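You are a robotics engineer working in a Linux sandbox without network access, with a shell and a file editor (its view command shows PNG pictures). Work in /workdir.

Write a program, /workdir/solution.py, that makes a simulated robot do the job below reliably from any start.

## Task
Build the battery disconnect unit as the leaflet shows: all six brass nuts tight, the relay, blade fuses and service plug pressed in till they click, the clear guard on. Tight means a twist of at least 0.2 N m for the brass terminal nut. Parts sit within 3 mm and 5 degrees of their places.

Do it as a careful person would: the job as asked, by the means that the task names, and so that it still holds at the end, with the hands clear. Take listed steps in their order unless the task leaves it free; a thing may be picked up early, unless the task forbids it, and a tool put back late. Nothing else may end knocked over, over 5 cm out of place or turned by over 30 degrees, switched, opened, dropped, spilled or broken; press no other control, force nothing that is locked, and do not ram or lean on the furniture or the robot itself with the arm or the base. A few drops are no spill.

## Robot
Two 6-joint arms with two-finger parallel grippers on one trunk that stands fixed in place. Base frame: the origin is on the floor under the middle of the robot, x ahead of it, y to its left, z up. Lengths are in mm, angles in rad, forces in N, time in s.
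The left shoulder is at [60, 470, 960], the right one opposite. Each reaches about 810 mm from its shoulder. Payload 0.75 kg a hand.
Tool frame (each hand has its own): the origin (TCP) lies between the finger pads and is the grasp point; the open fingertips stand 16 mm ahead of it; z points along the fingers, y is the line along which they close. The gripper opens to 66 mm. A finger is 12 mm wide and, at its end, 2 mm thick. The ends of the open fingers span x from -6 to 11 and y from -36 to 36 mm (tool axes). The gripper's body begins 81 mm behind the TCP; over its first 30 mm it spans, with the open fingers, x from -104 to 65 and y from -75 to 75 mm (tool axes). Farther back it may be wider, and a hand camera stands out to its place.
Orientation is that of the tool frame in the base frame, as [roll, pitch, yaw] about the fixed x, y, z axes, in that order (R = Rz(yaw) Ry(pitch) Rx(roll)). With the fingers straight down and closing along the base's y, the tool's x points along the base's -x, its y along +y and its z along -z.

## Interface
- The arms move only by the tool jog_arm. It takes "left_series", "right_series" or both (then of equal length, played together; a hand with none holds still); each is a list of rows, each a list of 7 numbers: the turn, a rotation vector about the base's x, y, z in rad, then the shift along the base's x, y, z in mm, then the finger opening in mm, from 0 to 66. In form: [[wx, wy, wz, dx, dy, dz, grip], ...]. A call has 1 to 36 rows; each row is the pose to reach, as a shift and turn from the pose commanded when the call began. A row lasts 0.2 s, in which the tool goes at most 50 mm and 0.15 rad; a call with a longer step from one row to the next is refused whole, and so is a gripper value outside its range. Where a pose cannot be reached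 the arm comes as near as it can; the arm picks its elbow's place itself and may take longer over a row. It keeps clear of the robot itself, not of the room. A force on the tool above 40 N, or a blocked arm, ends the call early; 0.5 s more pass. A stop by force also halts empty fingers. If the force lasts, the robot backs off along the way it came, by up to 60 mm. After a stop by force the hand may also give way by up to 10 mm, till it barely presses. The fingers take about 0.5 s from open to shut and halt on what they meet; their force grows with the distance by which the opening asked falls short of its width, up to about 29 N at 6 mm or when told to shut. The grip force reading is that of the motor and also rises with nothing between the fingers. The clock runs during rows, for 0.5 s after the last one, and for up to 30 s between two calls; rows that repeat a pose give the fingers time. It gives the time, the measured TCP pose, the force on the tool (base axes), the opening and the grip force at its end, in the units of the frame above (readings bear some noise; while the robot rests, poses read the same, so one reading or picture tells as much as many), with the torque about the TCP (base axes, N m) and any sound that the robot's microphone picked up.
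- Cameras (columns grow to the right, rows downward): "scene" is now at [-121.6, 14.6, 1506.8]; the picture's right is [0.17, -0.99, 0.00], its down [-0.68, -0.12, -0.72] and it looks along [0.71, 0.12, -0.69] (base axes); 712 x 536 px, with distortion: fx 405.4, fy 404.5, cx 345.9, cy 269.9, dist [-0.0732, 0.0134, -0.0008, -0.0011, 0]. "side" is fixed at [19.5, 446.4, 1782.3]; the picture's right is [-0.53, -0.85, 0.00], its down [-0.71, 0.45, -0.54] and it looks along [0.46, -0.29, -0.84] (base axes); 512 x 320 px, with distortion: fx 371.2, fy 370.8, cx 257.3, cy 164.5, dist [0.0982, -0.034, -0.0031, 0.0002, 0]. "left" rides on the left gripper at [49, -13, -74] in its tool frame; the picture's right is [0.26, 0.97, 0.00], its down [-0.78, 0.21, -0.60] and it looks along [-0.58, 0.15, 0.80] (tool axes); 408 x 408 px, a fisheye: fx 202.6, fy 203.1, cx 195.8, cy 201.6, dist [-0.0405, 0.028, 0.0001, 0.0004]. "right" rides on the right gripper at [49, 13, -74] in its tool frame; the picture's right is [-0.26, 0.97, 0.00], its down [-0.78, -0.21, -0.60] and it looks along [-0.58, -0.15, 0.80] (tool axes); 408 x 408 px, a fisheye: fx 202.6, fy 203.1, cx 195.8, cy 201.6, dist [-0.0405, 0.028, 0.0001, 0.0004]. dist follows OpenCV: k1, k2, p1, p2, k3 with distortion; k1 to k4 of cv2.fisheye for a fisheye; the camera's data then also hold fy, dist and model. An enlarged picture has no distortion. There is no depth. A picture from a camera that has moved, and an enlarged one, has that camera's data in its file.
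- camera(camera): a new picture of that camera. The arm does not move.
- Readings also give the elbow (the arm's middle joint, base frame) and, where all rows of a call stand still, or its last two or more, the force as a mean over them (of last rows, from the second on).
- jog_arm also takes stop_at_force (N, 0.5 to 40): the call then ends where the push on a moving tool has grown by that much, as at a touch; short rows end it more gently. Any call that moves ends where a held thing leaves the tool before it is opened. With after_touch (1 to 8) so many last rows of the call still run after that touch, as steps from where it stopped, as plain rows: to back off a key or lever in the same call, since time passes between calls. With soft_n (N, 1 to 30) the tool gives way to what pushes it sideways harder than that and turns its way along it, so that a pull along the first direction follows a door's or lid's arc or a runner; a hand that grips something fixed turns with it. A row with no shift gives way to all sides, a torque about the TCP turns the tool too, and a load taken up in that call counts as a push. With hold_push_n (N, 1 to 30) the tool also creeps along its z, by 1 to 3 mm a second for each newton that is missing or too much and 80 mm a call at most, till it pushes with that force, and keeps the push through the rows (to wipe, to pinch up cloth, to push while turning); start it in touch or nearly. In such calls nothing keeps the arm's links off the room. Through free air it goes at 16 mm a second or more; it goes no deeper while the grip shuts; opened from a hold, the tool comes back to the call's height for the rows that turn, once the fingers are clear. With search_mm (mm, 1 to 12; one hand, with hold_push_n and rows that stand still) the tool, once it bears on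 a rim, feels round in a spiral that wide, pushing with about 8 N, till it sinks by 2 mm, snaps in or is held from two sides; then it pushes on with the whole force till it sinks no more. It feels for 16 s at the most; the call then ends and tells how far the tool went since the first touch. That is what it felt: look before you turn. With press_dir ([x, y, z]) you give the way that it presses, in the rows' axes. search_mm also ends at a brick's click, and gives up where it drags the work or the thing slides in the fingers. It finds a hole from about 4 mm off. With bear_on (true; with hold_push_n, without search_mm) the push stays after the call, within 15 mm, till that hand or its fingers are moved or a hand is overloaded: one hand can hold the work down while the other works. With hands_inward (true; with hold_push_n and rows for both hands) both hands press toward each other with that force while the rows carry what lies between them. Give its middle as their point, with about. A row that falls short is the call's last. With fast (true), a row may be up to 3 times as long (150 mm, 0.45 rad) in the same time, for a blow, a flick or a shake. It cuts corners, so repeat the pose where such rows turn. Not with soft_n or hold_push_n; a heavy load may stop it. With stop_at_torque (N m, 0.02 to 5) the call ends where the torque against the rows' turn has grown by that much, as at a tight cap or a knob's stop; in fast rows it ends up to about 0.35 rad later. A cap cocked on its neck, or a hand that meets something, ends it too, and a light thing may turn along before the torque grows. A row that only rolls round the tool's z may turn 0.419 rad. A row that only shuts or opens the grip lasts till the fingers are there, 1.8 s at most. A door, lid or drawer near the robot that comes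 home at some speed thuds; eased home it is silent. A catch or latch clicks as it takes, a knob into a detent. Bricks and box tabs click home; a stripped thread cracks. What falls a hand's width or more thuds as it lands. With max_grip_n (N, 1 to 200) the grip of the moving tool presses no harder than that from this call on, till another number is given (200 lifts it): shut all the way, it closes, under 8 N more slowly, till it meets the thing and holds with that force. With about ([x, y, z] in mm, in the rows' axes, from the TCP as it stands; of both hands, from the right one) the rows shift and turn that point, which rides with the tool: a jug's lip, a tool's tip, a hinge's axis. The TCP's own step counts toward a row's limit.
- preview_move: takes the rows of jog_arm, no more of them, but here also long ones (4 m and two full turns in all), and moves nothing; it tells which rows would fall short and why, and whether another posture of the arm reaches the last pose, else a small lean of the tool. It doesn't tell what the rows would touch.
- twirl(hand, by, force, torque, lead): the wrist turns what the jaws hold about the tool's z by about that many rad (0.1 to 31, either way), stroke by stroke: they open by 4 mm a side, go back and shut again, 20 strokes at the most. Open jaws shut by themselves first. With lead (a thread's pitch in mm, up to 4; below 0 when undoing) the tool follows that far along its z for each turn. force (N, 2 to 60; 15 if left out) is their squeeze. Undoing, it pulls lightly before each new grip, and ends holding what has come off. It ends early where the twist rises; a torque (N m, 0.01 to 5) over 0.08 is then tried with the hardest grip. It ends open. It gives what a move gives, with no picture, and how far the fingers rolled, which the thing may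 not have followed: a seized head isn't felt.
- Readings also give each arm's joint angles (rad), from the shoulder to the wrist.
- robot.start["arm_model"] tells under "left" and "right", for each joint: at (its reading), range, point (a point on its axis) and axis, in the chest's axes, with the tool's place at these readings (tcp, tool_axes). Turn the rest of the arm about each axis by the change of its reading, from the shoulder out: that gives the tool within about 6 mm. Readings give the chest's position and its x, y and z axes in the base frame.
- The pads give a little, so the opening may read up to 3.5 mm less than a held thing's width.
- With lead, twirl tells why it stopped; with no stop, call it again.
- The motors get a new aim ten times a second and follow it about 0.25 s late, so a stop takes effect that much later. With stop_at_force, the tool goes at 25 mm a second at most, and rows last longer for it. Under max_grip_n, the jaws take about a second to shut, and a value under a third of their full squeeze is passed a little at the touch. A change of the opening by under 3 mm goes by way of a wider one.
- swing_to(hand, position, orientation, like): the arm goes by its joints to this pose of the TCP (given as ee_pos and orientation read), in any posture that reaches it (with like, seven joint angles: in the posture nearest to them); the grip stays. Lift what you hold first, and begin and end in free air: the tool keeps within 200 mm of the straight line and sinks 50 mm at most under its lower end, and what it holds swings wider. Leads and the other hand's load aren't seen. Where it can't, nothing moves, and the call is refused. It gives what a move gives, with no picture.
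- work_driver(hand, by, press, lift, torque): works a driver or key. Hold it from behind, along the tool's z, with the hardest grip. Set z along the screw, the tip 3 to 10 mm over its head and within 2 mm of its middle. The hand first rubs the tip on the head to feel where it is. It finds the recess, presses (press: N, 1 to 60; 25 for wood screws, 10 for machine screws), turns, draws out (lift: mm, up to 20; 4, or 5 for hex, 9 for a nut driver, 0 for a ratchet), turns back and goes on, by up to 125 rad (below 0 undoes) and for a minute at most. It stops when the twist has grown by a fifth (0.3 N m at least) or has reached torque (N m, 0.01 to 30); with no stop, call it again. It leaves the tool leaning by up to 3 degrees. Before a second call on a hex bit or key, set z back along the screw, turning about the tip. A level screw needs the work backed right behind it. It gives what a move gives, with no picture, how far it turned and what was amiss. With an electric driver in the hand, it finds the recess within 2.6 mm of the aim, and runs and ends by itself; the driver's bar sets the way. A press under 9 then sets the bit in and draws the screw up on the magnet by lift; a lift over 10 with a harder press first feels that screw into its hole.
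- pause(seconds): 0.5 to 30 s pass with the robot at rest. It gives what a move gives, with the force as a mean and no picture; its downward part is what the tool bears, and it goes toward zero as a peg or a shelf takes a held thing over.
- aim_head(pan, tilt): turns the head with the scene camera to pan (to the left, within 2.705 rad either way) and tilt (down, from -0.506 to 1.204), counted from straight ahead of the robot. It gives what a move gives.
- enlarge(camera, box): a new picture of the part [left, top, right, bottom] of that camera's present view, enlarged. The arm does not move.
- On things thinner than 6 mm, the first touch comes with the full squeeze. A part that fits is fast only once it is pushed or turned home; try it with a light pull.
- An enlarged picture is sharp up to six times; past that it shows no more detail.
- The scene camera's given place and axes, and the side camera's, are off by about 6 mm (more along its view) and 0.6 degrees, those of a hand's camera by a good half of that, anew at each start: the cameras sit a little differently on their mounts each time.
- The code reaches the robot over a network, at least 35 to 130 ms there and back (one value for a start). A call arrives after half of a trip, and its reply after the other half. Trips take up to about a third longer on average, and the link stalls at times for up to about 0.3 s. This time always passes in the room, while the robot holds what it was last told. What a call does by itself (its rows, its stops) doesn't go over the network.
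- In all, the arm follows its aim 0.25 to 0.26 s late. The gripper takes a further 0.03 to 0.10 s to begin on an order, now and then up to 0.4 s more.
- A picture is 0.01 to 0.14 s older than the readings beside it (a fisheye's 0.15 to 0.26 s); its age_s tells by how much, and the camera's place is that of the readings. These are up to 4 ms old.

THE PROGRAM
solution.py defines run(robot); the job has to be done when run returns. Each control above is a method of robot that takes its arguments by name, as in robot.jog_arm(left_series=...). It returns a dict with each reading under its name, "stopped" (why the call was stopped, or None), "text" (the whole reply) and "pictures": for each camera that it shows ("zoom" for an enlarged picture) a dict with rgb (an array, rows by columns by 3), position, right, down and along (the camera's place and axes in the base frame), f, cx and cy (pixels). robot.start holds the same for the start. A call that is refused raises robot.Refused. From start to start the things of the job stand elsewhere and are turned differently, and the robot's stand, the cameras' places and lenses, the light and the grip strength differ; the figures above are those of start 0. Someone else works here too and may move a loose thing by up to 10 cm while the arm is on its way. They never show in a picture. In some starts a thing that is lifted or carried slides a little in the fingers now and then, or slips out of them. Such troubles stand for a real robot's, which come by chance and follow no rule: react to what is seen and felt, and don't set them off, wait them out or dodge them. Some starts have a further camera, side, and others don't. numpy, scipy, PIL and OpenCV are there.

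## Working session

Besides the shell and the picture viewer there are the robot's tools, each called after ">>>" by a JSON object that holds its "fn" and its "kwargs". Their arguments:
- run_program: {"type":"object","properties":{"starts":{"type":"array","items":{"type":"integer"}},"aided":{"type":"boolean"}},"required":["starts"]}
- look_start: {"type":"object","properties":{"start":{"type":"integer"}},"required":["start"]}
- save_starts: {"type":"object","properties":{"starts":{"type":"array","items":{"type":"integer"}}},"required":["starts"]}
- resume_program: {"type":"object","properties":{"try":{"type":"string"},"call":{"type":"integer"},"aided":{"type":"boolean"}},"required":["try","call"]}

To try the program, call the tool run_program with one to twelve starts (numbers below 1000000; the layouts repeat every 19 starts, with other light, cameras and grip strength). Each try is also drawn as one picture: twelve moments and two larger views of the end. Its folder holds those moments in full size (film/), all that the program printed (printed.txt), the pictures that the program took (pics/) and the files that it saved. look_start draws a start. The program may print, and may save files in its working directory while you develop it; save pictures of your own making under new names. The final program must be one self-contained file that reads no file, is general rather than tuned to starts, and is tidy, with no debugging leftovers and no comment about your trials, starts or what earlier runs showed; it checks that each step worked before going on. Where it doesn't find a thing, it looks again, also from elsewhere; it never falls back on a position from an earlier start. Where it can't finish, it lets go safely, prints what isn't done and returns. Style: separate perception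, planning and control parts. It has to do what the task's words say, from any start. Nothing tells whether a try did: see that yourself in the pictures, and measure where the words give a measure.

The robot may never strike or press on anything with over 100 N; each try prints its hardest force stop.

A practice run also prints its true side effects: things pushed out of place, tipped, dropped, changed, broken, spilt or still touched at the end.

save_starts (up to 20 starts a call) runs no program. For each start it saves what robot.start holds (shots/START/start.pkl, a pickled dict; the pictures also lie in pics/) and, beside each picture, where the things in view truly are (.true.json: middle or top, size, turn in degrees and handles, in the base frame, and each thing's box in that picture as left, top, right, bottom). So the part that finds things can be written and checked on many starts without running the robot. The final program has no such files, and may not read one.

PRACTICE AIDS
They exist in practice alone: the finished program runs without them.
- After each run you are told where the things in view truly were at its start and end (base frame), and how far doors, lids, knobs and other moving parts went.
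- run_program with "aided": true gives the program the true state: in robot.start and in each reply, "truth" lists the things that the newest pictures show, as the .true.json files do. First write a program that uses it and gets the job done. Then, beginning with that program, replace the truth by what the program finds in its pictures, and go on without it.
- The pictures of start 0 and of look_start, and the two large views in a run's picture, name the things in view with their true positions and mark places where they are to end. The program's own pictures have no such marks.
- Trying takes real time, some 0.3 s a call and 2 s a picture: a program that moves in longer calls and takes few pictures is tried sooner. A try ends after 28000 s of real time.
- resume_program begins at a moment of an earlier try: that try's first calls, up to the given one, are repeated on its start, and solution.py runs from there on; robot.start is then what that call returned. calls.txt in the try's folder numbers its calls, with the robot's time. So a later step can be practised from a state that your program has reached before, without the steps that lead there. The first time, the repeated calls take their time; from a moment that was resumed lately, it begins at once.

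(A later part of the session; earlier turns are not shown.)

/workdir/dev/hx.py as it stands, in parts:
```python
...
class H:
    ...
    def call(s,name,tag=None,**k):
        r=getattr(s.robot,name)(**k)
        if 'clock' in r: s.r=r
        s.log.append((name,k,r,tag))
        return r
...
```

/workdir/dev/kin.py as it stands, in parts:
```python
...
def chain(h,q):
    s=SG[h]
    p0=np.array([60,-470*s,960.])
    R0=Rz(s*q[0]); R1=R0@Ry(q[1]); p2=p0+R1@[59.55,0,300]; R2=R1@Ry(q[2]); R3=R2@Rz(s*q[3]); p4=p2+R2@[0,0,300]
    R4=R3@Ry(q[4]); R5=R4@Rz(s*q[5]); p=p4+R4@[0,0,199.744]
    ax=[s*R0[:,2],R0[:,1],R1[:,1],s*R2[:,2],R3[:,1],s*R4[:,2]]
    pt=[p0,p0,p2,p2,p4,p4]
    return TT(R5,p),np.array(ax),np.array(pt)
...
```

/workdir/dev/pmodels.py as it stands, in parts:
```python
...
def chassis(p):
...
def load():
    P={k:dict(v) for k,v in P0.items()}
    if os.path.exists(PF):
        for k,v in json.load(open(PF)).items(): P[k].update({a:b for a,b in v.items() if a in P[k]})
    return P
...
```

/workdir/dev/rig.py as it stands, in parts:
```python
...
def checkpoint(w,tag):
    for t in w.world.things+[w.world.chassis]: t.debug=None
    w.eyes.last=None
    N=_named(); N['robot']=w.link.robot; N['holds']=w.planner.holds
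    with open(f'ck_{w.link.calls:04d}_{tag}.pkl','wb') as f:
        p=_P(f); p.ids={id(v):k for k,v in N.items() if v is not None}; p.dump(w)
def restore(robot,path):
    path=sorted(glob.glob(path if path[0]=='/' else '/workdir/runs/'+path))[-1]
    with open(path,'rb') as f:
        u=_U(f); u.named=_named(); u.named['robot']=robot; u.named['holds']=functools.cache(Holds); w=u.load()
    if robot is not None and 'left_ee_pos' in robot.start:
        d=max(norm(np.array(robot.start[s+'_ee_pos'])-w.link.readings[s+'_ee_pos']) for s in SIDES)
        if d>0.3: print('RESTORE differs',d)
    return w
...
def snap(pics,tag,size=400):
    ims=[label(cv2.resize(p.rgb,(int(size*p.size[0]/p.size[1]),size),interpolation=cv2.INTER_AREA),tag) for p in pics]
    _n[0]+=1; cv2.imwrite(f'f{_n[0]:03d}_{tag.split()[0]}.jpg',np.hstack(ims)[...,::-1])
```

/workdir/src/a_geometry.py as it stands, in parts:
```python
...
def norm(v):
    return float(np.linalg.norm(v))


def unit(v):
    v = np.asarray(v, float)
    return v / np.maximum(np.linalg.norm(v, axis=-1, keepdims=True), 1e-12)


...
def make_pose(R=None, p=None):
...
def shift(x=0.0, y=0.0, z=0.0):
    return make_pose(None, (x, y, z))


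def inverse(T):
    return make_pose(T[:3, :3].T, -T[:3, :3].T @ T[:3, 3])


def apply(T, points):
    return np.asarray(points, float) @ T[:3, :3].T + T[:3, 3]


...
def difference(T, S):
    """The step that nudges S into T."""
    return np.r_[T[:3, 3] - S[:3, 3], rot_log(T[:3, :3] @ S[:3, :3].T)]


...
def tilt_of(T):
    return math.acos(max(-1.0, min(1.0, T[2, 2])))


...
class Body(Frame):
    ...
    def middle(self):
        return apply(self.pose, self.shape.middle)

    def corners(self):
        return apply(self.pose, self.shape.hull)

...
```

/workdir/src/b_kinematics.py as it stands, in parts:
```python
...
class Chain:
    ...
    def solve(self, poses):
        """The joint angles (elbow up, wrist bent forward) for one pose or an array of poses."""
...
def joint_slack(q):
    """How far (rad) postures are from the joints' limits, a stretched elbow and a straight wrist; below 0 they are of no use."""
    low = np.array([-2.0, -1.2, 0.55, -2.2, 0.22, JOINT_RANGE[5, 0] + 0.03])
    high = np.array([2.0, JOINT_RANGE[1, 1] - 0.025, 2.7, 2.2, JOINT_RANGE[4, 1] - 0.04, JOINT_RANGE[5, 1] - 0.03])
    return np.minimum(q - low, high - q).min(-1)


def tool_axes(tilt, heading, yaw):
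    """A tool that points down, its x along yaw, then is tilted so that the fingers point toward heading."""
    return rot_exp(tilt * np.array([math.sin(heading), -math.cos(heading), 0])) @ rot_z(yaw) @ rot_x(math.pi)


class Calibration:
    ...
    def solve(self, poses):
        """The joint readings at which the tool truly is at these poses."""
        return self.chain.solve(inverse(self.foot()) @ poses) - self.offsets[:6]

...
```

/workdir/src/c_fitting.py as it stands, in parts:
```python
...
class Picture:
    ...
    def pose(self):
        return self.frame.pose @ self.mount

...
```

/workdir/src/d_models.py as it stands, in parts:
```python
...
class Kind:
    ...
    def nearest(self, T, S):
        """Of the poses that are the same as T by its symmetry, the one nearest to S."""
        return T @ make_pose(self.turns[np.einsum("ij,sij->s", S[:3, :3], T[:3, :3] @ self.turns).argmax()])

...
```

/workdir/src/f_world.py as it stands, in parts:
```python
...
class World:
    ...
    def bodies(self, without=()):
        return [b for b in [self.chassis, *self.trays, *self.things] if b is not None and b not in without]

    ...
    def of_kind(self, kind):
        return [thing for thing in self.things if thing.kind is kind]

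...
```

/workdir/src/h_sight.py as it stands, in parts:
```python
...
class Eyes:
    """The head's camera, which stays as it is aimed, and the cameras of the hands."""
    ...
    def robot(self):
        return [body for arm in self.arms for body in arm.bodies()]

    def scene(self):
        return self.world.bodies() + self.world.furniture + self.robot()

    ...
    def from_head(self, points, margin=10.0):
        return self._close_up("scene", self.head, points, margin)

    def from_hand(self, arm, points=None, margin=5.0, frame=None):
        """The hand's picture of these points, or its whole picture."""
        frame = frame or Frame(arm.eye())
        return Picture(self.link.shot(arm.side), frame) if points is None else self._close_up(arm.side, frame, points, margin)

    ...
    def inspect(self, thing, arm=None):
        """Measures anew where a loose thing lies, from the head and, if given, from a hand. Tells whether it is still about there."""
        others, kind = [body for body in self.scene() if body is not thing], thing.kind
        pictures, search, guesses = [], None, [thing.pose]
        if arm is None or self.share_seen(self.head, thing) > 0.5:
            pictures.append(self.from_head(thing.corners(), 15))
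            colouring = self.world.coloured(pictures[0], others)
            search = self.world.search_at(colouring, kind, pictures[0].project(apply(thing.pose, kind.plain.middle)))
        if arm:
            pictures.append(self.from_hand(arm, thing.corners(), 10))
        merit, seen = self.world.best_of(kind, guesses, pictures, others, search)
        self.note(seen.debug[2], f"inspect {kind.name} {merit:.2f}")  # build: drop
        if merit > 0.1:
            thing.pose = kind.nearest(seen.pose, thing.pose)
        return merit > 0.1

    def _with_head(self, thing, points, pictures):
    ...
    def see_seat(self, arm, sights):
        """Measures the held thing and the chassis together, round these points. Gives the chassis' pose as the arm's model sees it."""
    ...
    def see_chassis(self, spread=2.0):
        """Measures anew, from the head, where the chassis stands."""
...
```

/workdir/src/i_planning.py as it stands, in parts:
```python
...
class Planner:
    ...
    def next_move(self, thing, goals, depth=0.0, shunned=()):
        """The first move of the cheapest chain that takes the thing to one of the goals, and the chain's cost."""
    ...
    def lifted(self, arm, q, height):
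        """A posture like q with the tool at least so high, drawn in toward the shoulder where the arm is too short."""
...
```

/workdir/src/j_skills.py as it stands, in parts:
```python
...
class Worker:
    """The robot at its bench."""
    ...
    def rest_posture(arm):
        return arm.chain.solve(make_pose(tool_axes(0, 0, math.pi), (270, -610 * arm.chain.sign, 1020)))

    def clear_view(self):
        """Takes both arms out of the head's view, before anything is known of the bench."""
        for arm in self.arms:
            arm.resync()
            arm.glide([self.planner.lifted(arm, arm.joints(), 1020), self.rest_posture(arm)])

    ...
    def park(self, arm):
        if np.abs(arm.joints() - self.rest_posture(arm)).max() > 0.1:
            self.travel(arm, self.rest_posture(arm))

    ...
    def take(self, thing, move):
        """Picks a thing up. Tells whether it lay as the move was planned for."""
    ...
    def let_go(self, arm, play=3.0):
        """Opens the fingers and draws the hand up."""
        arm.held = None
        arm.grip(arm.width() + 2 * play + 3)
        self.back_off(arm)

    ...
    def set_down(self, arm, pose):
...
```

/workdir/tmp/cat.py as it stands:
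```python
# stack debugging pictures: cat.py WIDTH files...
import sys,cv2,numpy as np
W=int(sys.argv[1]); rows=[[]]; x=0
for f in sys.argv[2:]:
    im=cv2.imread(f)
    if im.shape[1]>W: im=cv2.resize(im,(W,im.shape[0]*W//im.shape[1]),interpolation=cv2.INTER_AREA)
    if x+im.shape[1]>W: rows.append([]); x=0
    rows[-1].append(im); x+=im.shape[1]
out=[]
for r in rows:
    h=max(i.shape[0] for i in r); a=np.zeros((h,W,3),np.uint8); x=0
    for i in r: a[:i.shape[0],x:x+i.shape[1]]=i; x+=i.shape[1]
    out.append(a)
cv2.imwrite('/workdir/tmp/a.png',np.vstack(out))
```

```bash
cd /workdir
cat > solution.py <<'E'
import sys; sys.path.insert(0,'/workdir/dev')
from rig import *
def run(robot):
    w=restore(robot,'012_start4/ck_*cal.pkl'); W=w.world
    for place in BARS[:2]:
        thing=[t for t in W.of_kind(CONTACTOR) if not t.place][0]
        for _ in range(3):
            print('inspect',w.eyes.inspect(thing))
            t0=time.process_time()
            cost,move=w.planner.next_move(thing,[W.chassis.pose@place.pose],place.depth)
            print('cost',cost,move.arm.side,move.final,'tilt',tilt_of(thing.pose@move.hold)/DEG,tilt_of(move.goal@move.hold)/DEG,time.process_time()-t0)
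            if w.take(thing,move):
                if move.final: break
                w.set_down(move.arm,move.goal)
        arm=move.arm; goal=inverse(W.chassis.pose)@move.goal
        ch=w.aim(arm,goal,place.depth+4,np.array([(-47.5,0,45),(47.5,0,45)]))
        checkpoint(w,'aimed')
        for h in (place.depth-4,-3):
            arm.glide(arm.line(ch@shift(z=h)@goal@inverse(arm.held[1])),15)
            print('down',h,difference(inverse(ch)@thing.pose,goal)*K,arm.force(),w.link.readings['text'][-200:] if 0 else '')
        snap([w.eyes.from_hand(arm),w.eyes.from_head(thing.corners())],'down')
        w.let_go(arm); thing.place=place; w.park(arm)
        w.eyes.see_chassis(); w.eyes.inspect(thing); print('end',difference(inverse(W.chassis.pose)@thing.pose,goal)*K)
        checkpoint(w,'contactor')
    print(w.link.readings.keys())
E
```

```text
(no output)
```

>>> {"fn": "resume_program", "kwargs": {"try": "012_start4", "call": 75}}

```text
start 4: the program crashed; ended at 152 s after 12 calls; force stops 0; side effects: none; picture: runs/013_start4/film.png
truly, at the start (base frame, mm): disconnect unit chassis middle [492.0, -28.0, 778.0], turned -90.0 degrees; contactor middle [603.0, -262.0, 773.0], turned -90.0 degrees; contactor middle [705.0, -361.0, 765.0], turned -53.0 degrees; main fuse middle [528.0, -262.0, 764.0], turned -90.0 degrees; current sensor middle [361.0, -455.0, 759.0], turned -179.0 degrees; barrier plate middle [469.0, 280.0, 780.0], turned -90.0 degrees; precharge resistor middle [351.0, -80.0, 749.0], turned 98.0 degrees; clear touch guard middle [656.0, 312.0, 795.0], turned 156.0 degrees; brass terminal nut middle [310.0, 168.0, 749.0], turned 11.0 degrees; brass terminal nut middle [426.0, 182.0, 756.0], turned 160.0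 degrees; brass terminal nut middle [294.0, 246.0, 748.0], turned 121.0 degrees; brass terminal nut middle [319.0, 16.0, 748.0], turned 157.0 degrees; brass terminal nut middle [301.0, 335.0, 752.0], turned 92.0 degrees; brass terminal nut middle [523.0, 172.0, 756.0], turned -82.0 degrees; precharge relay middle [373.0, -295.0, 763.0], turned 52.0 degrees; yellow blade fuse middle [532.0, -494.0, 744.0], turned 129.0 degrees
truly, at the end (base frame, mm): disconnect unit chassis middle [492.0, -28.0, 778.0], turned -90.0 degrees; contactor middle [603.0, -262.0, 773.0], turned -90.0 degrees; contactor middle [705.0, -361.0, 765.0], turned -53.0 degrees; main fuse middle [528.0, -262.0, 764.0], turned -90.0 degrees; current sensor middle [361.0, -455.0, 759.0], turned -179.0 degrees; barrier plate middle [469.0, 280.0, 780.0], turned -90.0 degrees; precharge resistor middle [351.0, -80.0, 749.0], turned 98.0 degrees; clear touch guard middle [656.0, 312.0, 795.0], turned 156.0 degrees; brass terminal nut middle [310.0, 168.0, 749.0], turned 11.0 degrees; brass terminal nut middle [426.0, 182.0, 756.0], turned 160.0 degrees; brass terminal nut middle [294.0, 246.0, 748.0], turned 121.0 degrees; brass terminal nut middle [319.0, 16.0, 748.0], turned 157.0 degrees; brass terminal nut middle [301.0, 335.0, 752.0], turned 92.0 degrees; brass terminal nut middle [523.0, 172.0, 756.0], turned -82.0 degrees; precharge relay middle [373.0, -295.0, 763.0], turned 52.0 degrees; yellow blade fuse middle [532.0, -494.0, 744.0], turned 129.0 degrees
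RESTORE differs 0.4999999999999318
inspect True
cost 6.210144240822878 right False tilt 148.94289415964744 150.00000000000003 1.817079735
take: off 10.37048734009967 0.458416992786591
inspect True
cost 6.185858025724313 right False tilt 148.82054528322212 150.00000000000003 1.9266913950000002
take: off 9.333471999077021 0.23028220160963353
inspect True
cost 6.197240310375355 right False tilt 148.877795191869 150.00000000000003 1.6697854470000006
take: off 9.978320415052064 0.40620777180199213
Traceback (most recent call last):
  File "solution.py", line 16, in run
    ch=w.aim(arm,goal,place.depth+4,np.array([(-47.5,0,45),(47.5,0,45)]))
  File "/workdir/src/j_skills.py", line 108, in aim
    self.travel(arm, arm.model.solve(chassis @ shift(z=height + 12) @ goal @ inverse(arm.held[1])))
                                                                                     ~~~~~~~~^^^
TypeError: 'NoneType' object is not subscriptable
```

```bash
cd /workdir; ls runs/013_start4; ./py tmp/cat.py 1100 runs/013_start4/f00[12]*.jpg; cat > tmp/v12.py <<'E'
from rig import *
w=restore(None,'012_start4/ck_*cal.pkl'); W=w.world
print(W.bench_z,[ (inverse(W.bench)@t.pose)[:3,3] for t in W.trays+W.of_kind(CONTACTOR)])
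E
./py tmp/v12.py
```

```text
calls.txt
f001_inspect.jpg
f002_inspect.jpg
f003_inspect.jpg
f004_inspect.jpg
f005_inspect.jpg
f006_inspect.jpg
film
film.png
pics
printed.txt
solution.py
729.1440544771032 [array([-305.21,   -0.  ,    0.  ]), array([305.21,   0.  ,  -0.  ]), array([338.86, 225.09,  -6.19]), array([237.23, 115.78,   7.46])]
```

View /workdir/tmp/a.png

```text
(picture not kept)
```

```bash
cd /workdir; python3 - <<'E'
def sub(p,a,b):
    s=open(p).read(); assert s.count(a)==1,(p,a); open(p,'w').write(s.replace(a,b))
sub('src/h_sight.py','''        if merit > 0.1:
            thing.pose = kind.nearest(seen.pose, thing.pose)
        return merit > 0.1
''','''        across = norm(np.cross(seen.middle() - thing.middle(), unit(thing.middle() - self.head.pose[:3, 3])))
        if merit > 0.1 and (arm or across > 2.5 or kind.off(seen.pose, thing.pose)[1] > 8 * DEG):
            thing.pose = kind.nearest(seen.pose, thing.pose)
        return merit > 0.1
''')
E
```

```text
(no output)
```

>>> {"fn": "resume_program", "kwargs": {"try": "012_start4", "call": 75}}

```text
start 4: the program ran to its end; ended at 261 s after 95 calls; force stops 0; side effects: none; picture: runs/014_start4/film.png
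truly, at the start (base frame, mm): disconnect unit chassis middle [492.0, -28.0, 778.0], turned -90.0 degrees; contactor middle [603.0, -262.0, 773.0], turned -90.0 degrees; contactor middle [705.0, -361.0, 765.0], turned -53.0 degrees; main fuse middle [528.0, -262.0, 764.0], turned -90.0 degrees; current sensor middle [361.0, -455.0, 759.0], turned -179.0 degrees; barrier plate middle [469.0, 280.0, 780.0], turned -90.0 degrees; precharge resistor middle [351.0, -80.0, 749.0], turned 98.0 degrees; clear touch guard middle [656.0, 312.0, 795.0], turned 156.0 degrees; brass terminal nut middle [310.0, 168.0, 749.0], turned 11.0 degrees; brass terminal nut middle [426.0, 182.0, 756.0], turned 160.0 degrees; brass terminal nut middle [294.0, 246.0, 748.0], turned 121.0 degrees; brass terminal nut middle [319.0, 16.0, 748.0], turned 157.0 degrees; brass terminal nut middle [301.0, 335.0, 752.0], turned 92.0 degrees; brass terminal nut middle [523.0, 172.0, 756.0], turned -82.0 degrees; precharge relay middle [373.0, -295.0, 763.0], turned 52.0 degrees; yellow blade fuse middle [532.0, -494.0, 744.0], turned 129.0 degrees
truly, at the end (base frame, mm): disconnect unit chassis middle [492.0, -28.0, 778.0], turned -90.0 degrees; contactor middle [492.0, -76.0, 781.0], turned -90.0 degrees; contactor middle [564.0, -74.0, 781.0], turned -90.0 degrees; main fuse middle [528.0, -262.0, 764.0], turned -90.0 degrees; current sensor middle [361.0, -455.0, 759.0], turned -179.0 degrees; barrier plate middle [469.0, 280.0, 780.0], turned -90.0 degrees; precharge resistor middle [351.0, -80.0, 749.0], turned 98.0 degrees; clear touch guard middle [656.0, 312.0, 795.0], turned 156.0 degrees; brass terminal nut middle [310.0, 168.0, 749.0], turned 11.0 degrees; brass terminal nut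 middle [426.0, 182.0, 756.0], turned 160.0 degrees; brass terminal nut middle [294.0, 246.0, 748.0], turned 121.0 degrees; brass terminal nut middle [319.0, 16.0, 748.0], turned 157.0 degrees; brass terminal nut middle [301.0, 335.0, 752.0], turned 92.0 degrees; brass terminal nut middle [523.0, 172.0, 756.0], turned -82.0 degrees; precharge relay middle [373.0, -295.0, 763.0], turned 52.0 degrees; yellow blade fuse middle [532.0, -494.0, 744.0], turned 129.0 degrees
RESTORE differs 0.4999999999999318
inspect True
cost 6.1975812393022 right False tilt 148.9047280216426 150.00000000000003 2.097678221
take: off 9.735163418778008 0.5628176766577848
inspect True
cost 5.999396098533947 right False tilt 156.0034480922534 157.50000000000003 1.8619236790000002
take: off 0.49743085473960996 1.2186800995693965
at grasp [-0.71 -1.15 -2.83  0.03  0.21 -0.12]
width 41.8 41.4 25.8
in hand [ 0.93 -0.26  0.14  1.41  0.73 -2.8 ] 41.8
set down (1.9265217522710898, 0.020110953696099738)
inspect True
cost 1.025009812709178 right True tilt 157.30902127540256 157.50001021110072 0.015856289000000245
take: off 0.527876379154136 1.0101487740593638
at grasp [ 0.41 -1.35 -0.56 -0.35 -0.16  0.28]
width 42.0 41.4 26.1
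in hand [-0.07 -0.33 -0.65  0.66 -0.26  0.8 ] 42.0
aim [-1.33 -0.81 -2.61 -1.04  1.47  0.36] [ 0.08 -0.19  0.39 -0.03 -0.18 -0.03]
aim [-1.63  0.73  3.04  0.12  0.34  0.06] [ 0.47  0.13  0.01  0.11 -0.06  0.09]
aim [ 0.   -1.02 -4.56 -0.42 -0.21  0.25] [ 0.14 -0.47  0.2  -0.03 -0.18 -0.03]
down 11.2 [ 0.15 -0.54  7.73 -0.23 -0.15  0.06] [8.7 5.3 1.8] 
down -3 [-0.63  0.22 -0.06  0.07 -0.06  0.06] [-11.4  -9.    4.9] 
end [-0.14  0.28  0.39  0.25 -0.09  0.03]
inspect True
cost 0.27172342070607136 right True tilt 165.27692256598658 165.0000182494325 0.018131480999999283
take: off 0.3251391993905509 0.2756889404441446
at grasp [0.15 0.57 0.25 0.1  0.12 0.03]
width 42.0 41.4 26.0
in hand [-0.21  0.92 -0.74 -0.97 -0.35 -0.09] 42.0
aim [-0.21 -0.57 -2.17 -0.71  0.95  0.28] [ 0.28 -0.3   1.13 -0.33 -0.15 -0.09]
down 11.2 [ 1.09 -1.72 10.51 -0.56 -0.04 -0.01] [-3.1 -2.9  3. ] 
down -3 [ 0.52 -0.24 -1.23 -0.12 -0.05  0.03] [-2.6 -3.6  5.2] 
end [ 0.74 -0.08  0.18  0.03 -0.38 -0.06]
dict_keys(['stopped', 'text', 'clock', 'left_ee_pos', 'left_orientation', 'left_ft_force', 'left_ft_torque', 'left_gripper_width', 'left_finger_force', 'left_joint angles', 'left_elbow', 'right_ee_pos', 'right_orientation', 'right_ft_force', 'right_ft_torque', 'right_gripper_width', 'right_finger_force', 'right_joint angles', 'right_elbow', "right joints allow a turn about the tool's z of", 'chest position', 'chest axes', 'head pan, tilt', 'pictures'])
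```

```bash
cd /workdir; ls runs/014_start4 | tr '\n' ' '; ./py tmp/cat.py 1440 runs/014_start4/f0*held.jpg $(ls runs/014_start4/f0*seat.jpg | tail -2) $(ls runs/014_start4/f0*down.jpg | tail -1)
```

```text
calls.txt ck_0134_aimed.pkl ck_0143_contactor.pkl ck_0161_aimed.pkl ck_0170_contactor.pkl f001_inspect.jpg f002_inspect.jpg f003_inspect.jpg f004_inspect.jpg f005_held.jpg f006_inspect.jpg f007_inspect.jpg f008_inspect.jpg f009_held.jpg f010_seat.jpg f011_seat.jpg f012_seat.jpg f013_down.jpg f014_chassis.jpg f015_inspect.jpg f016_inspect.jpg f017_inspect.jpg f018_held.jpg f019_seat.jpg f020_down.jpg f021_chassis.jpg f022_inspect.jpg film film.png pics printed.txt solution.py 
```

View /workdir/tmp/a.png

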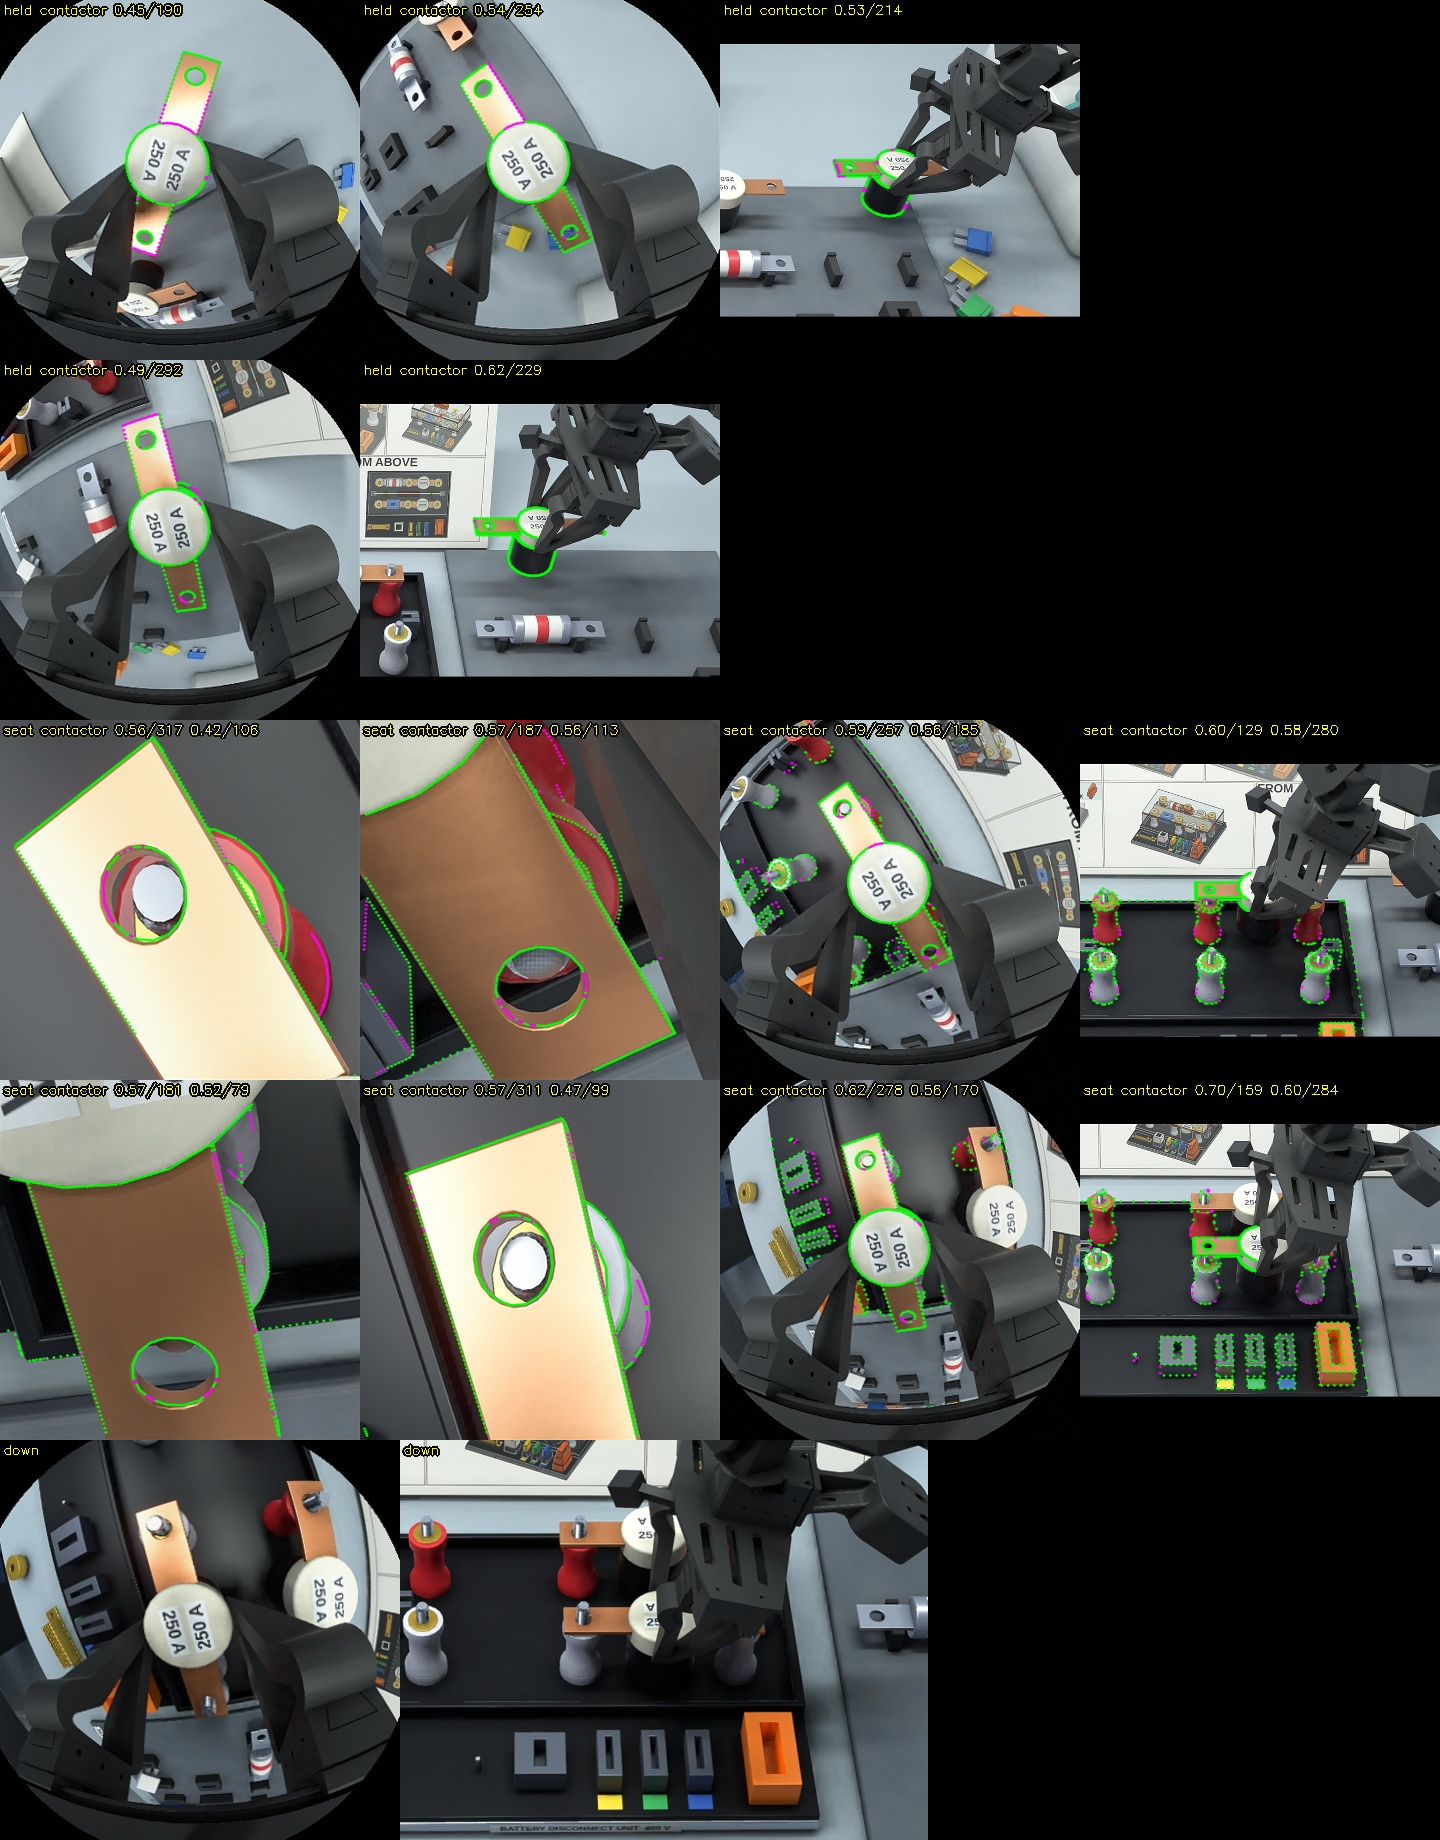

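```bash
cd /workdir; tail -2 runs/014_start4/calls.txt; python3 - <<'E'
def sub(p,a,b):
    s=open(p).read(); assert s.count(a)==1,(p,a); open(p,'w').write(s.replace(a,b))
sub('src/g_control.py','''            self.command, self.opening = batch[-1]
''','''            __import__("rig").log_move(self, batch, options, reply)  # build: drop
            self.command, self.opening = batch[-1]
''')
E
cat >> dev/rig.py <<'E'
def log_move(arm,batch,options,reply):
    with open('moves.pkl','ab') as f:
        pickle.dump(dict(side=arm.side,before=arm.command,rows=np.array([q for q,o in batch]),q=arm.joints(),way=arm.way.copy(),held=arm.held[0].kind.name if arm.held else None,
            force=arm.force(),torque=reply[arm.side+'_ft_torque'],stopped=reply['stopped'],options=options,clock=reply['clock'],call=arm.link.calls,tag=getattr(arm,'tag',None)),f)
def moves(path):
    out=[]
    with open(path,'rb') as f:
        try:
            while 1: out.append(pickle.load(f))
        except EOFError: return out
def fetch(w,thing,place):
    W=w.world
    for _ in range(6):
        t0=time.process_time()
        cost,move=w.planner.next_move(thing,[W.chassis.pose@place.pose],place.depth)
        print('cost %.1f'%cost,move.arm.side,move.final,'tilt %.0f %.0f'%(180-tilt_of(thing.pose@move.hold)/DEG,180-tilt_of(move.goal@move.hold)/DEG),'%.1fs'%(time.process_time()-t0))
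        if w.take(thing,move):
            if move.final: return move.arm,inverse(W.chassis.pose)@move.goal
            w.set_down(move.arm,move.goal)
E
cat > solution.py <<'E'
import sys; sys.path.insert(0,'/workdir/dev')
from rig import *
def run(robot):
    w=restore(robot,'014_start4/ck_0170*.pkl'); W=w.world
    place=NUTS[5]; thing=min(W.of_kind(NUT),key=lambda t:abs(t.pose[1,3]))
    arm,goal=fetch(w,thing,place)
    ch=w.aim(arm,goal,place.depth+5,np.array([(0,0,4.)]))
    checkpoint(w,'aimed')
    for h in (place.depth-1,place.depth-5,place.depth-10):
        arm.glide(arm.line(ch@shift(z=h)@goal@inverse(arm.held[1])),15)
        print('down',h,difference(inverse(ch)@thing.pose,goal)*K,arm.force())
    print(w.link.readings['text'])
    w.eyes.see_seat(arm,apply(ch@goal,[(0,0,4.)]))
    checkpoint(w,'on')
    for k in range(4):
        r=w.link.call('twirl',hand=arm.side,by=6.28,lead=1.5,torque=0.3)
        print([l for l in r['text'].split('\n') if not l.startswith(('left','chest','head'))])
        arm.held=None
        w.eyes.inspect(thing,arm); print('nut',difference(inverse(ch)@thing.pose,goal)*K)
E
```

```text
169 260.6 s enlarge
170 260.8 s enlarge
```

>>> {"fn": "resume_program", "kwargs": {"try": "014_start4", "call": 170}}

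```text
start 4: the program ran to its end; ended at 405 s after 48 calls; force stops 0; side effects: du contactor is still touched; du nut is still touched; picture: runs/015_start4/film.png
truly, at the start (base frame, mm): disconnect unit chassis middle [492.0, -28.0, 778.0], turned -90.0 degrees; contactor middle [603.0, -262.0, 773.0], turned -90.0 degrees; contactor middle [705.0, -361.0, 765.0], turned -53.0 degrees; main fuse middle [528.0, -262.0, 764.0], turned -90.0 degrees; current sensor middle [361.0, -455.0, 759.0], turned -179.0 degrees; barrier plate middle [469.0, 280.0, 780.0], turned -90.0 degrees; precharge resistor middle [351.0, -80.0, 749.0], turned 98.0 degrees; clear touch guard middle [656.0, 312.0, 795.0], turned 156.0 degrees; brass terminal nut middle [310.0, 168.0, 749.0], turned 11.0 degrees; brass terminal nut middle [426.0, 182.0, 756.0], turned 160.0 degrees; brass terminal nut middle [294.0, 246.0, 748.0], turned 121.0 degrees; brass terminal nut middle [319.0, 16.0, 748.0], turned 157.0 degrees; brass terminal nut middle [301.0, 335.0, 752.0], turned 92.0 degrees; brass terminal nut middle [523.0, 172.0, 756.0], turned -82.0 degrees; precharge relay middle [373.0, -295.0, 763.0], turned 52.0 degrees; yellow blade fuse middle [532.0, -494.0, 744.0], turned 129.0 degrees
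truly, at the end (base frame, mm): disconnect unit chassis middle [492.0, -28.0, 778.0], turned -90.0 degrees; contactor middle [492.0, -74.0, 781.0], turned -90.0 degrees; contactor middle [564.0, -74.0, 781.0], turned -90.0 degrees; main fuse middle [528.0, -262.0, 764.0], turned -90.0 degrees; current sensor middle [361.0, -455.0, 759.0], turned -179.0 degrees; barrier plate middle [469.0, 280.0, 780.0], turned -90.0 degrees; precharge resistor middle [351.0, -80.0, 749.0], turned 98.0 degrees; clear touch guard middle [656.0, 312.0, 795.0], turned 156.0 degrees; brass terminal nut middle [310.0, 168.0, 749.0], turned 11.0 degrees; brass terminal nut middle [426.0, 182.0, 756.0], turned 160.0 degrees; brass terminal nut middle [294.0, 246.0, 748.0], turned 121.0 degrees; brass terminal nut middle [492.0, -123.0, 817.0], turned -139.0 degrees; brass terminal nut middle [301.0, 335.0, 752.0], turned 92.0 degrees; brass terminal nut middle [523.0, 172.0, 756.0], turned -82.0 degrees; precharge relay middle [373.0, -295.0, 763.0], turned 52.0 degrees; yellow blade fuse middle [532.0, -494.0, 744.0], turned 129.0 degrees
t_elbow: [15.2, 437.0, 1260.7]
right_ee_pos: [487.8, -122.0, 831.3]
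right_orientation: [3.131, -0.007, 0.283]
right_ft_force: [5.9, 5.6, 15.4]
right_ft_torque: [-0.38, 0.49, 0.01]
right_gripper_width: 25.9
right_finger_force: 26.1
right_joint angles: [0.688, 0.84, 0.0, 1.018, -0.014, 1.281, -2.733]
right_elbow: [262.5, -302.6, 1118.0]
right joints allow a turn about the tool's z of: [5.76, -0.175]
chest position: [-0.4, 0.0, 960.0]
chest axes: [[1.0, 0.0, 0.0004], [0.0, 1.0, 0.0001], [-0.0004, -0.0001, 1.0]]
head pan, tilt: [0.0, 0.85]
['clock: 334.5', 'right_ee_pos: [489.3, -124.8, 818.3]', 'right_orientation: [-3.138, 0.017, 0.761]', 'right_ft_force: [3.3, 3.8, 2.2]', 'right_mean force: [3.72, 4.33, 1.42]', 'right_ft_torque: [-0.25, 0.16, 0.04]', 'right_gripper_width: 26.6', 'right_finger_force: 15.0', 'right_joint angles: [0.677, 0.871, 0.0, 1.004, 0.002, 1.285, 3.054]', 'right_elbow: [269.5, -303.4, 1108.6]', 'fingers rolled: 5.445', 'strokes: 4', 'stopped: the grip shut on nothing']
nut [-0.38  0.17  7.2  -0.31  0.42 10.79]
['clock: 357.8', 'right_ee_pos: [488.8, -123.3, 819.7]', 'right_orientation: [-3.114, 0.014, 0.745]', 'right_ft_force: [4.3, 6.6, 1.2]', 'right_ft_torque: [-0.33, 0.12, 0.07]', 'right_gripper_width: 25.1', 'right_finger_force: 15.5', 'right_joint angles: [0.67, 0.869, 0.0, 1.0, 0.028, 1.286, 3.058]', 'right_elbow: [271.4, -303.5, 1108.6]', 'fingers rolled: 0.052', 'strokes: 3', 'stopped: the arm has no room for the strokes']
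nut [-0.41  0.03  7.29 -0.15  0.39 11.12]
['clock: 381.9', 'right_ee_pos: [488.4, -123.9, 820.4]', 'right_orientation: [-3.092, 0.017, 0.729]', 'right_ft_force: [13.2, 11.4, 2.7]', 'right_ft_torque: [-0.45, 0.13, 0.05]', 'right_gripper_width: 25.4', 'right_finger_force: 14.8', 'right_joint angles: [0.661, 0.871, 0.0, 0.995, 0.051, 1.295, 3.06]', 'right_elbow: [271.9, -305.4, 1108.5]', 'fingers rolled: 0.052', 'strokes: 3', 'stopped: the arm has no room for the strokes']
nut [-0.33  0.04  7.34 -0.07  0.44 10.69]
['clock: 404.6', 'right_ee_pos: [489.0, -125.4, 818.8]', 'right_orientation: [-3.089, 0.021, 0.726]', 'right_ft_force: [-4.4, -1.8, -1.6]', 'right_mean force: [-4.48, -1.39, -1.44]', 'right_ft_torque: [-0.09, -0.4, 0.05]', 'right_gripper_width: 27.3', 'right_finger_force: 15.3', 'right_joint angles: [0.658, 0.874, 0.0, 0.997, 0.052, 1.295, 3.058]', 'right_elbow: [271.7, -303.7, 1106.2]', 'fingers rolled: 0.017', 'strokes: 1', 'stopped: the grip shut on nothing']
nut [-0.37  0.12  7.25  0.    0.34 10.69]
```

```bash
cd /workdir; grep -v '^left\|^chest\|^head\|^right_\|^\[' runs/015_start4/printed.txt | head -30; ./py tmp/cat.py 1440 $(ls runs/015_start4/f0*inspect.jpg | head -1) runs/015_start4/f0*held.jpg $(ls runs/015_start4/f0*seat.jpg | tail -2) $(ls runs/015_start4/f0*inspect.jpg | tail -1)
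```

```text
RESTORE differs 0.3464101615138214
cost 0.0 right True tilt 0 0 0.1s
take: off 0.6609774936060786 4.001143173317757
at grasp [-1.14 -1.2  -0.91 -0.28  0.19  0.13]
width 25.9 26.8 25.4
in hand [ 0.6  -0.06 -0.5   1.03 -0.23  1.45] 25.9
aim [ 1.79 -1.36 -1.96  0.6  -0.41  0.44] [ 0.35 -0.1   0.42 -0.04 -0.06  0.  ]
aim [ 1.22 -1.85  1.36 -0.01 -0.31  0.26] [ 0.76  0.21  0.71 -0.01 -0.08  0.02]
aim [-0.57  0.26 -0.51  0.08  0.    0.01] [ 0.4  -0.37  0.72 -0.03 -0.11 -0.  ]
down 9 [-0.32  0.69 10.19  0.17  0.14 -0.12] [3.5 4.4 5.3]
down 5 [ 0.18  0.24  8.29  0.06  0.11 -0.12] [ 3.6  4.3 10.5]
down 0 [ 0.08  0.55  7.99  0.06  0.11 -0.12] [ 5.9  5.6 15.4]
clock: 300.0
right joints allow a turn about the tool's z of: [5.76, -0.175]
nut [-0.38  0.17  7.2  -0.31  0.42 10.79]
nut [-0.41  0.03  7.29 -0.15  0.39 11.12]
nut [-0.33  0.04  7.34 -0.07  0.44 10.69]
nut [-0.37  0.12  7.25  0.    0.34 10.69]
```

View /workdir/tmp/a.png

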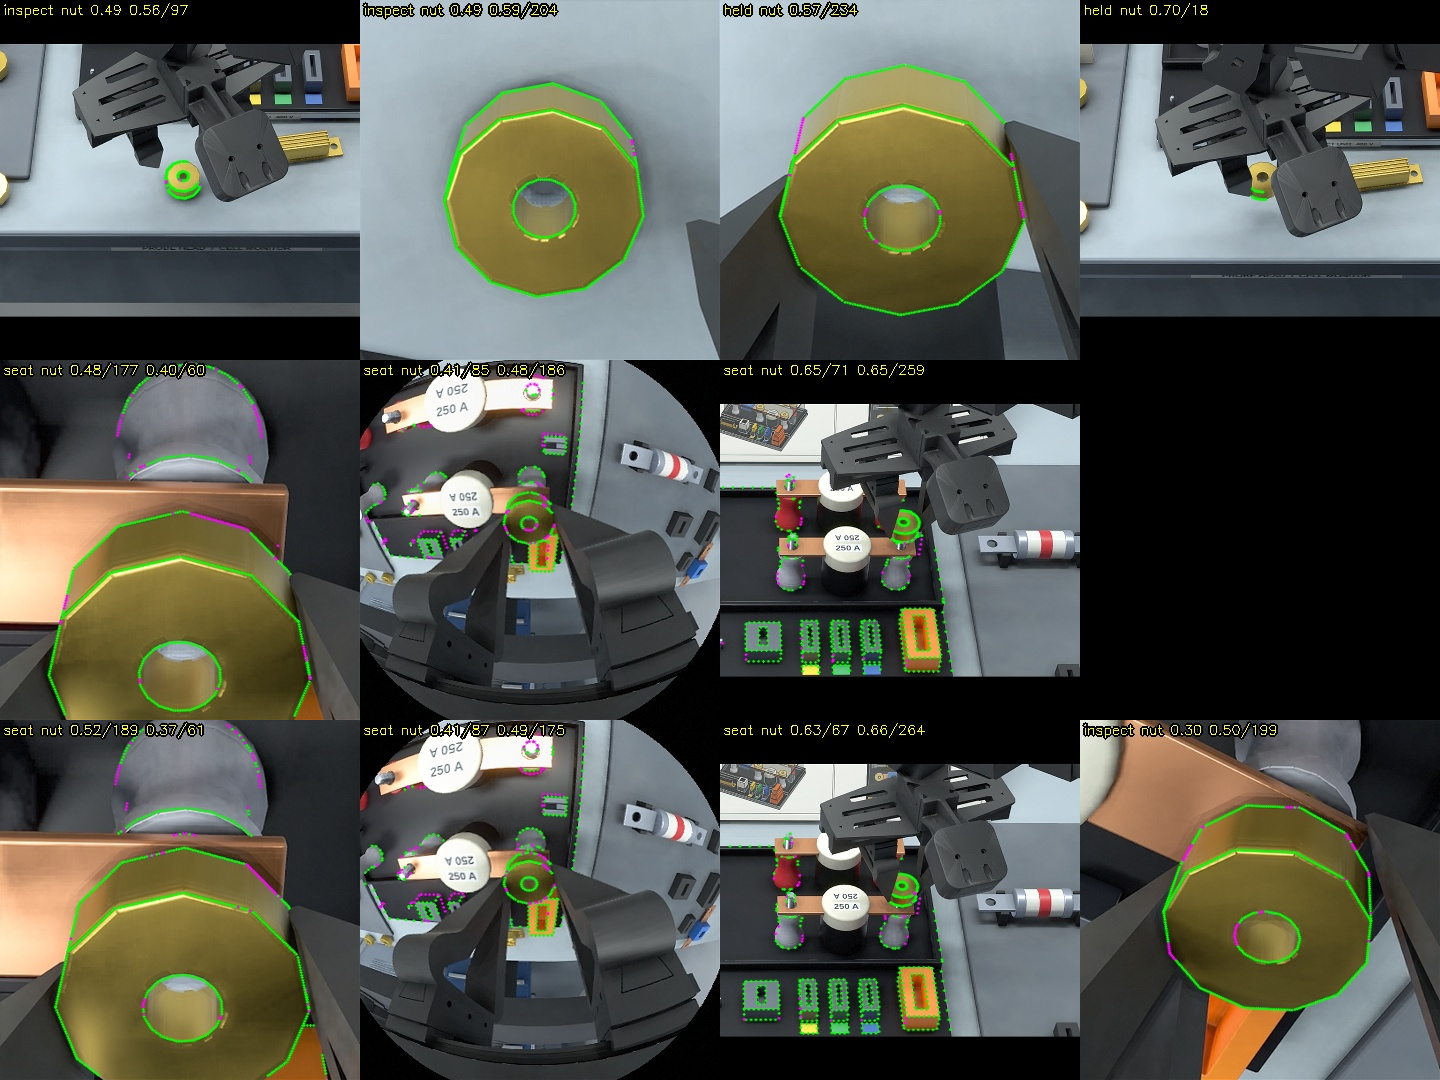

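```bash
cd /workdir
cat > solution.py <<'E'
import sys; sys.path.insert(0,'/workdir/dev')
from rig import *
def run(robot):
    w=Worker(robot); w.clear_view(); rnd=np.random.default_rng(int(abs(robot.start['left_ee_pos'][0])*10))
    for arm in w.arms:
        n=0
        while n<9:
            p=np.array([rnd.uniform(280,600),-arm.chain.sign*rnd.uniform(20,480),880]); d=p-arm.chain.shoulder
            T=make_pose(tool_axes(rnd.uniform(0,0.7),math.atan2(d[1],d[0])+rnd.uniform(-0.5,0.5),rnd.uniform(-3,3)),p); q=arm.model.solve(T)
            if joint_slack(q)<0.05 or joint_slack(arm.model.solve(shift(z=50)@T))<0.0 or min(b.corners()[:,2].min() for b in arm.bodies(q))<858: continue
            n+=1
            arm.tag='travel'; arm.glide([w.planner.lifted(arm,arm.joints(),960),w.planner.lifted(arm,q,960),arm.model.solve(shift(z=35)@T)])
            for tag,S,v in (('down',shift(z=14)@T,60),('slow',T,20),('up',shift(z=6)@T,20),('slow',T,20),('side',shift(*rnd.normal(0,1.5,2))@T,20),('side',shift(*rnd.normal(0,1.5,2))@T,20),('lift',shift(z=35)@T,60)):
                arm.tag=tag,arm.model.solve(S); arm.glide(arm.line(S),v)
        arm.tag='travel'; arm.glide([w.planner.lifted(arm,arm.joints(),1020),w.rest_posture(arm)])
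E
```

```text
(no output)
```

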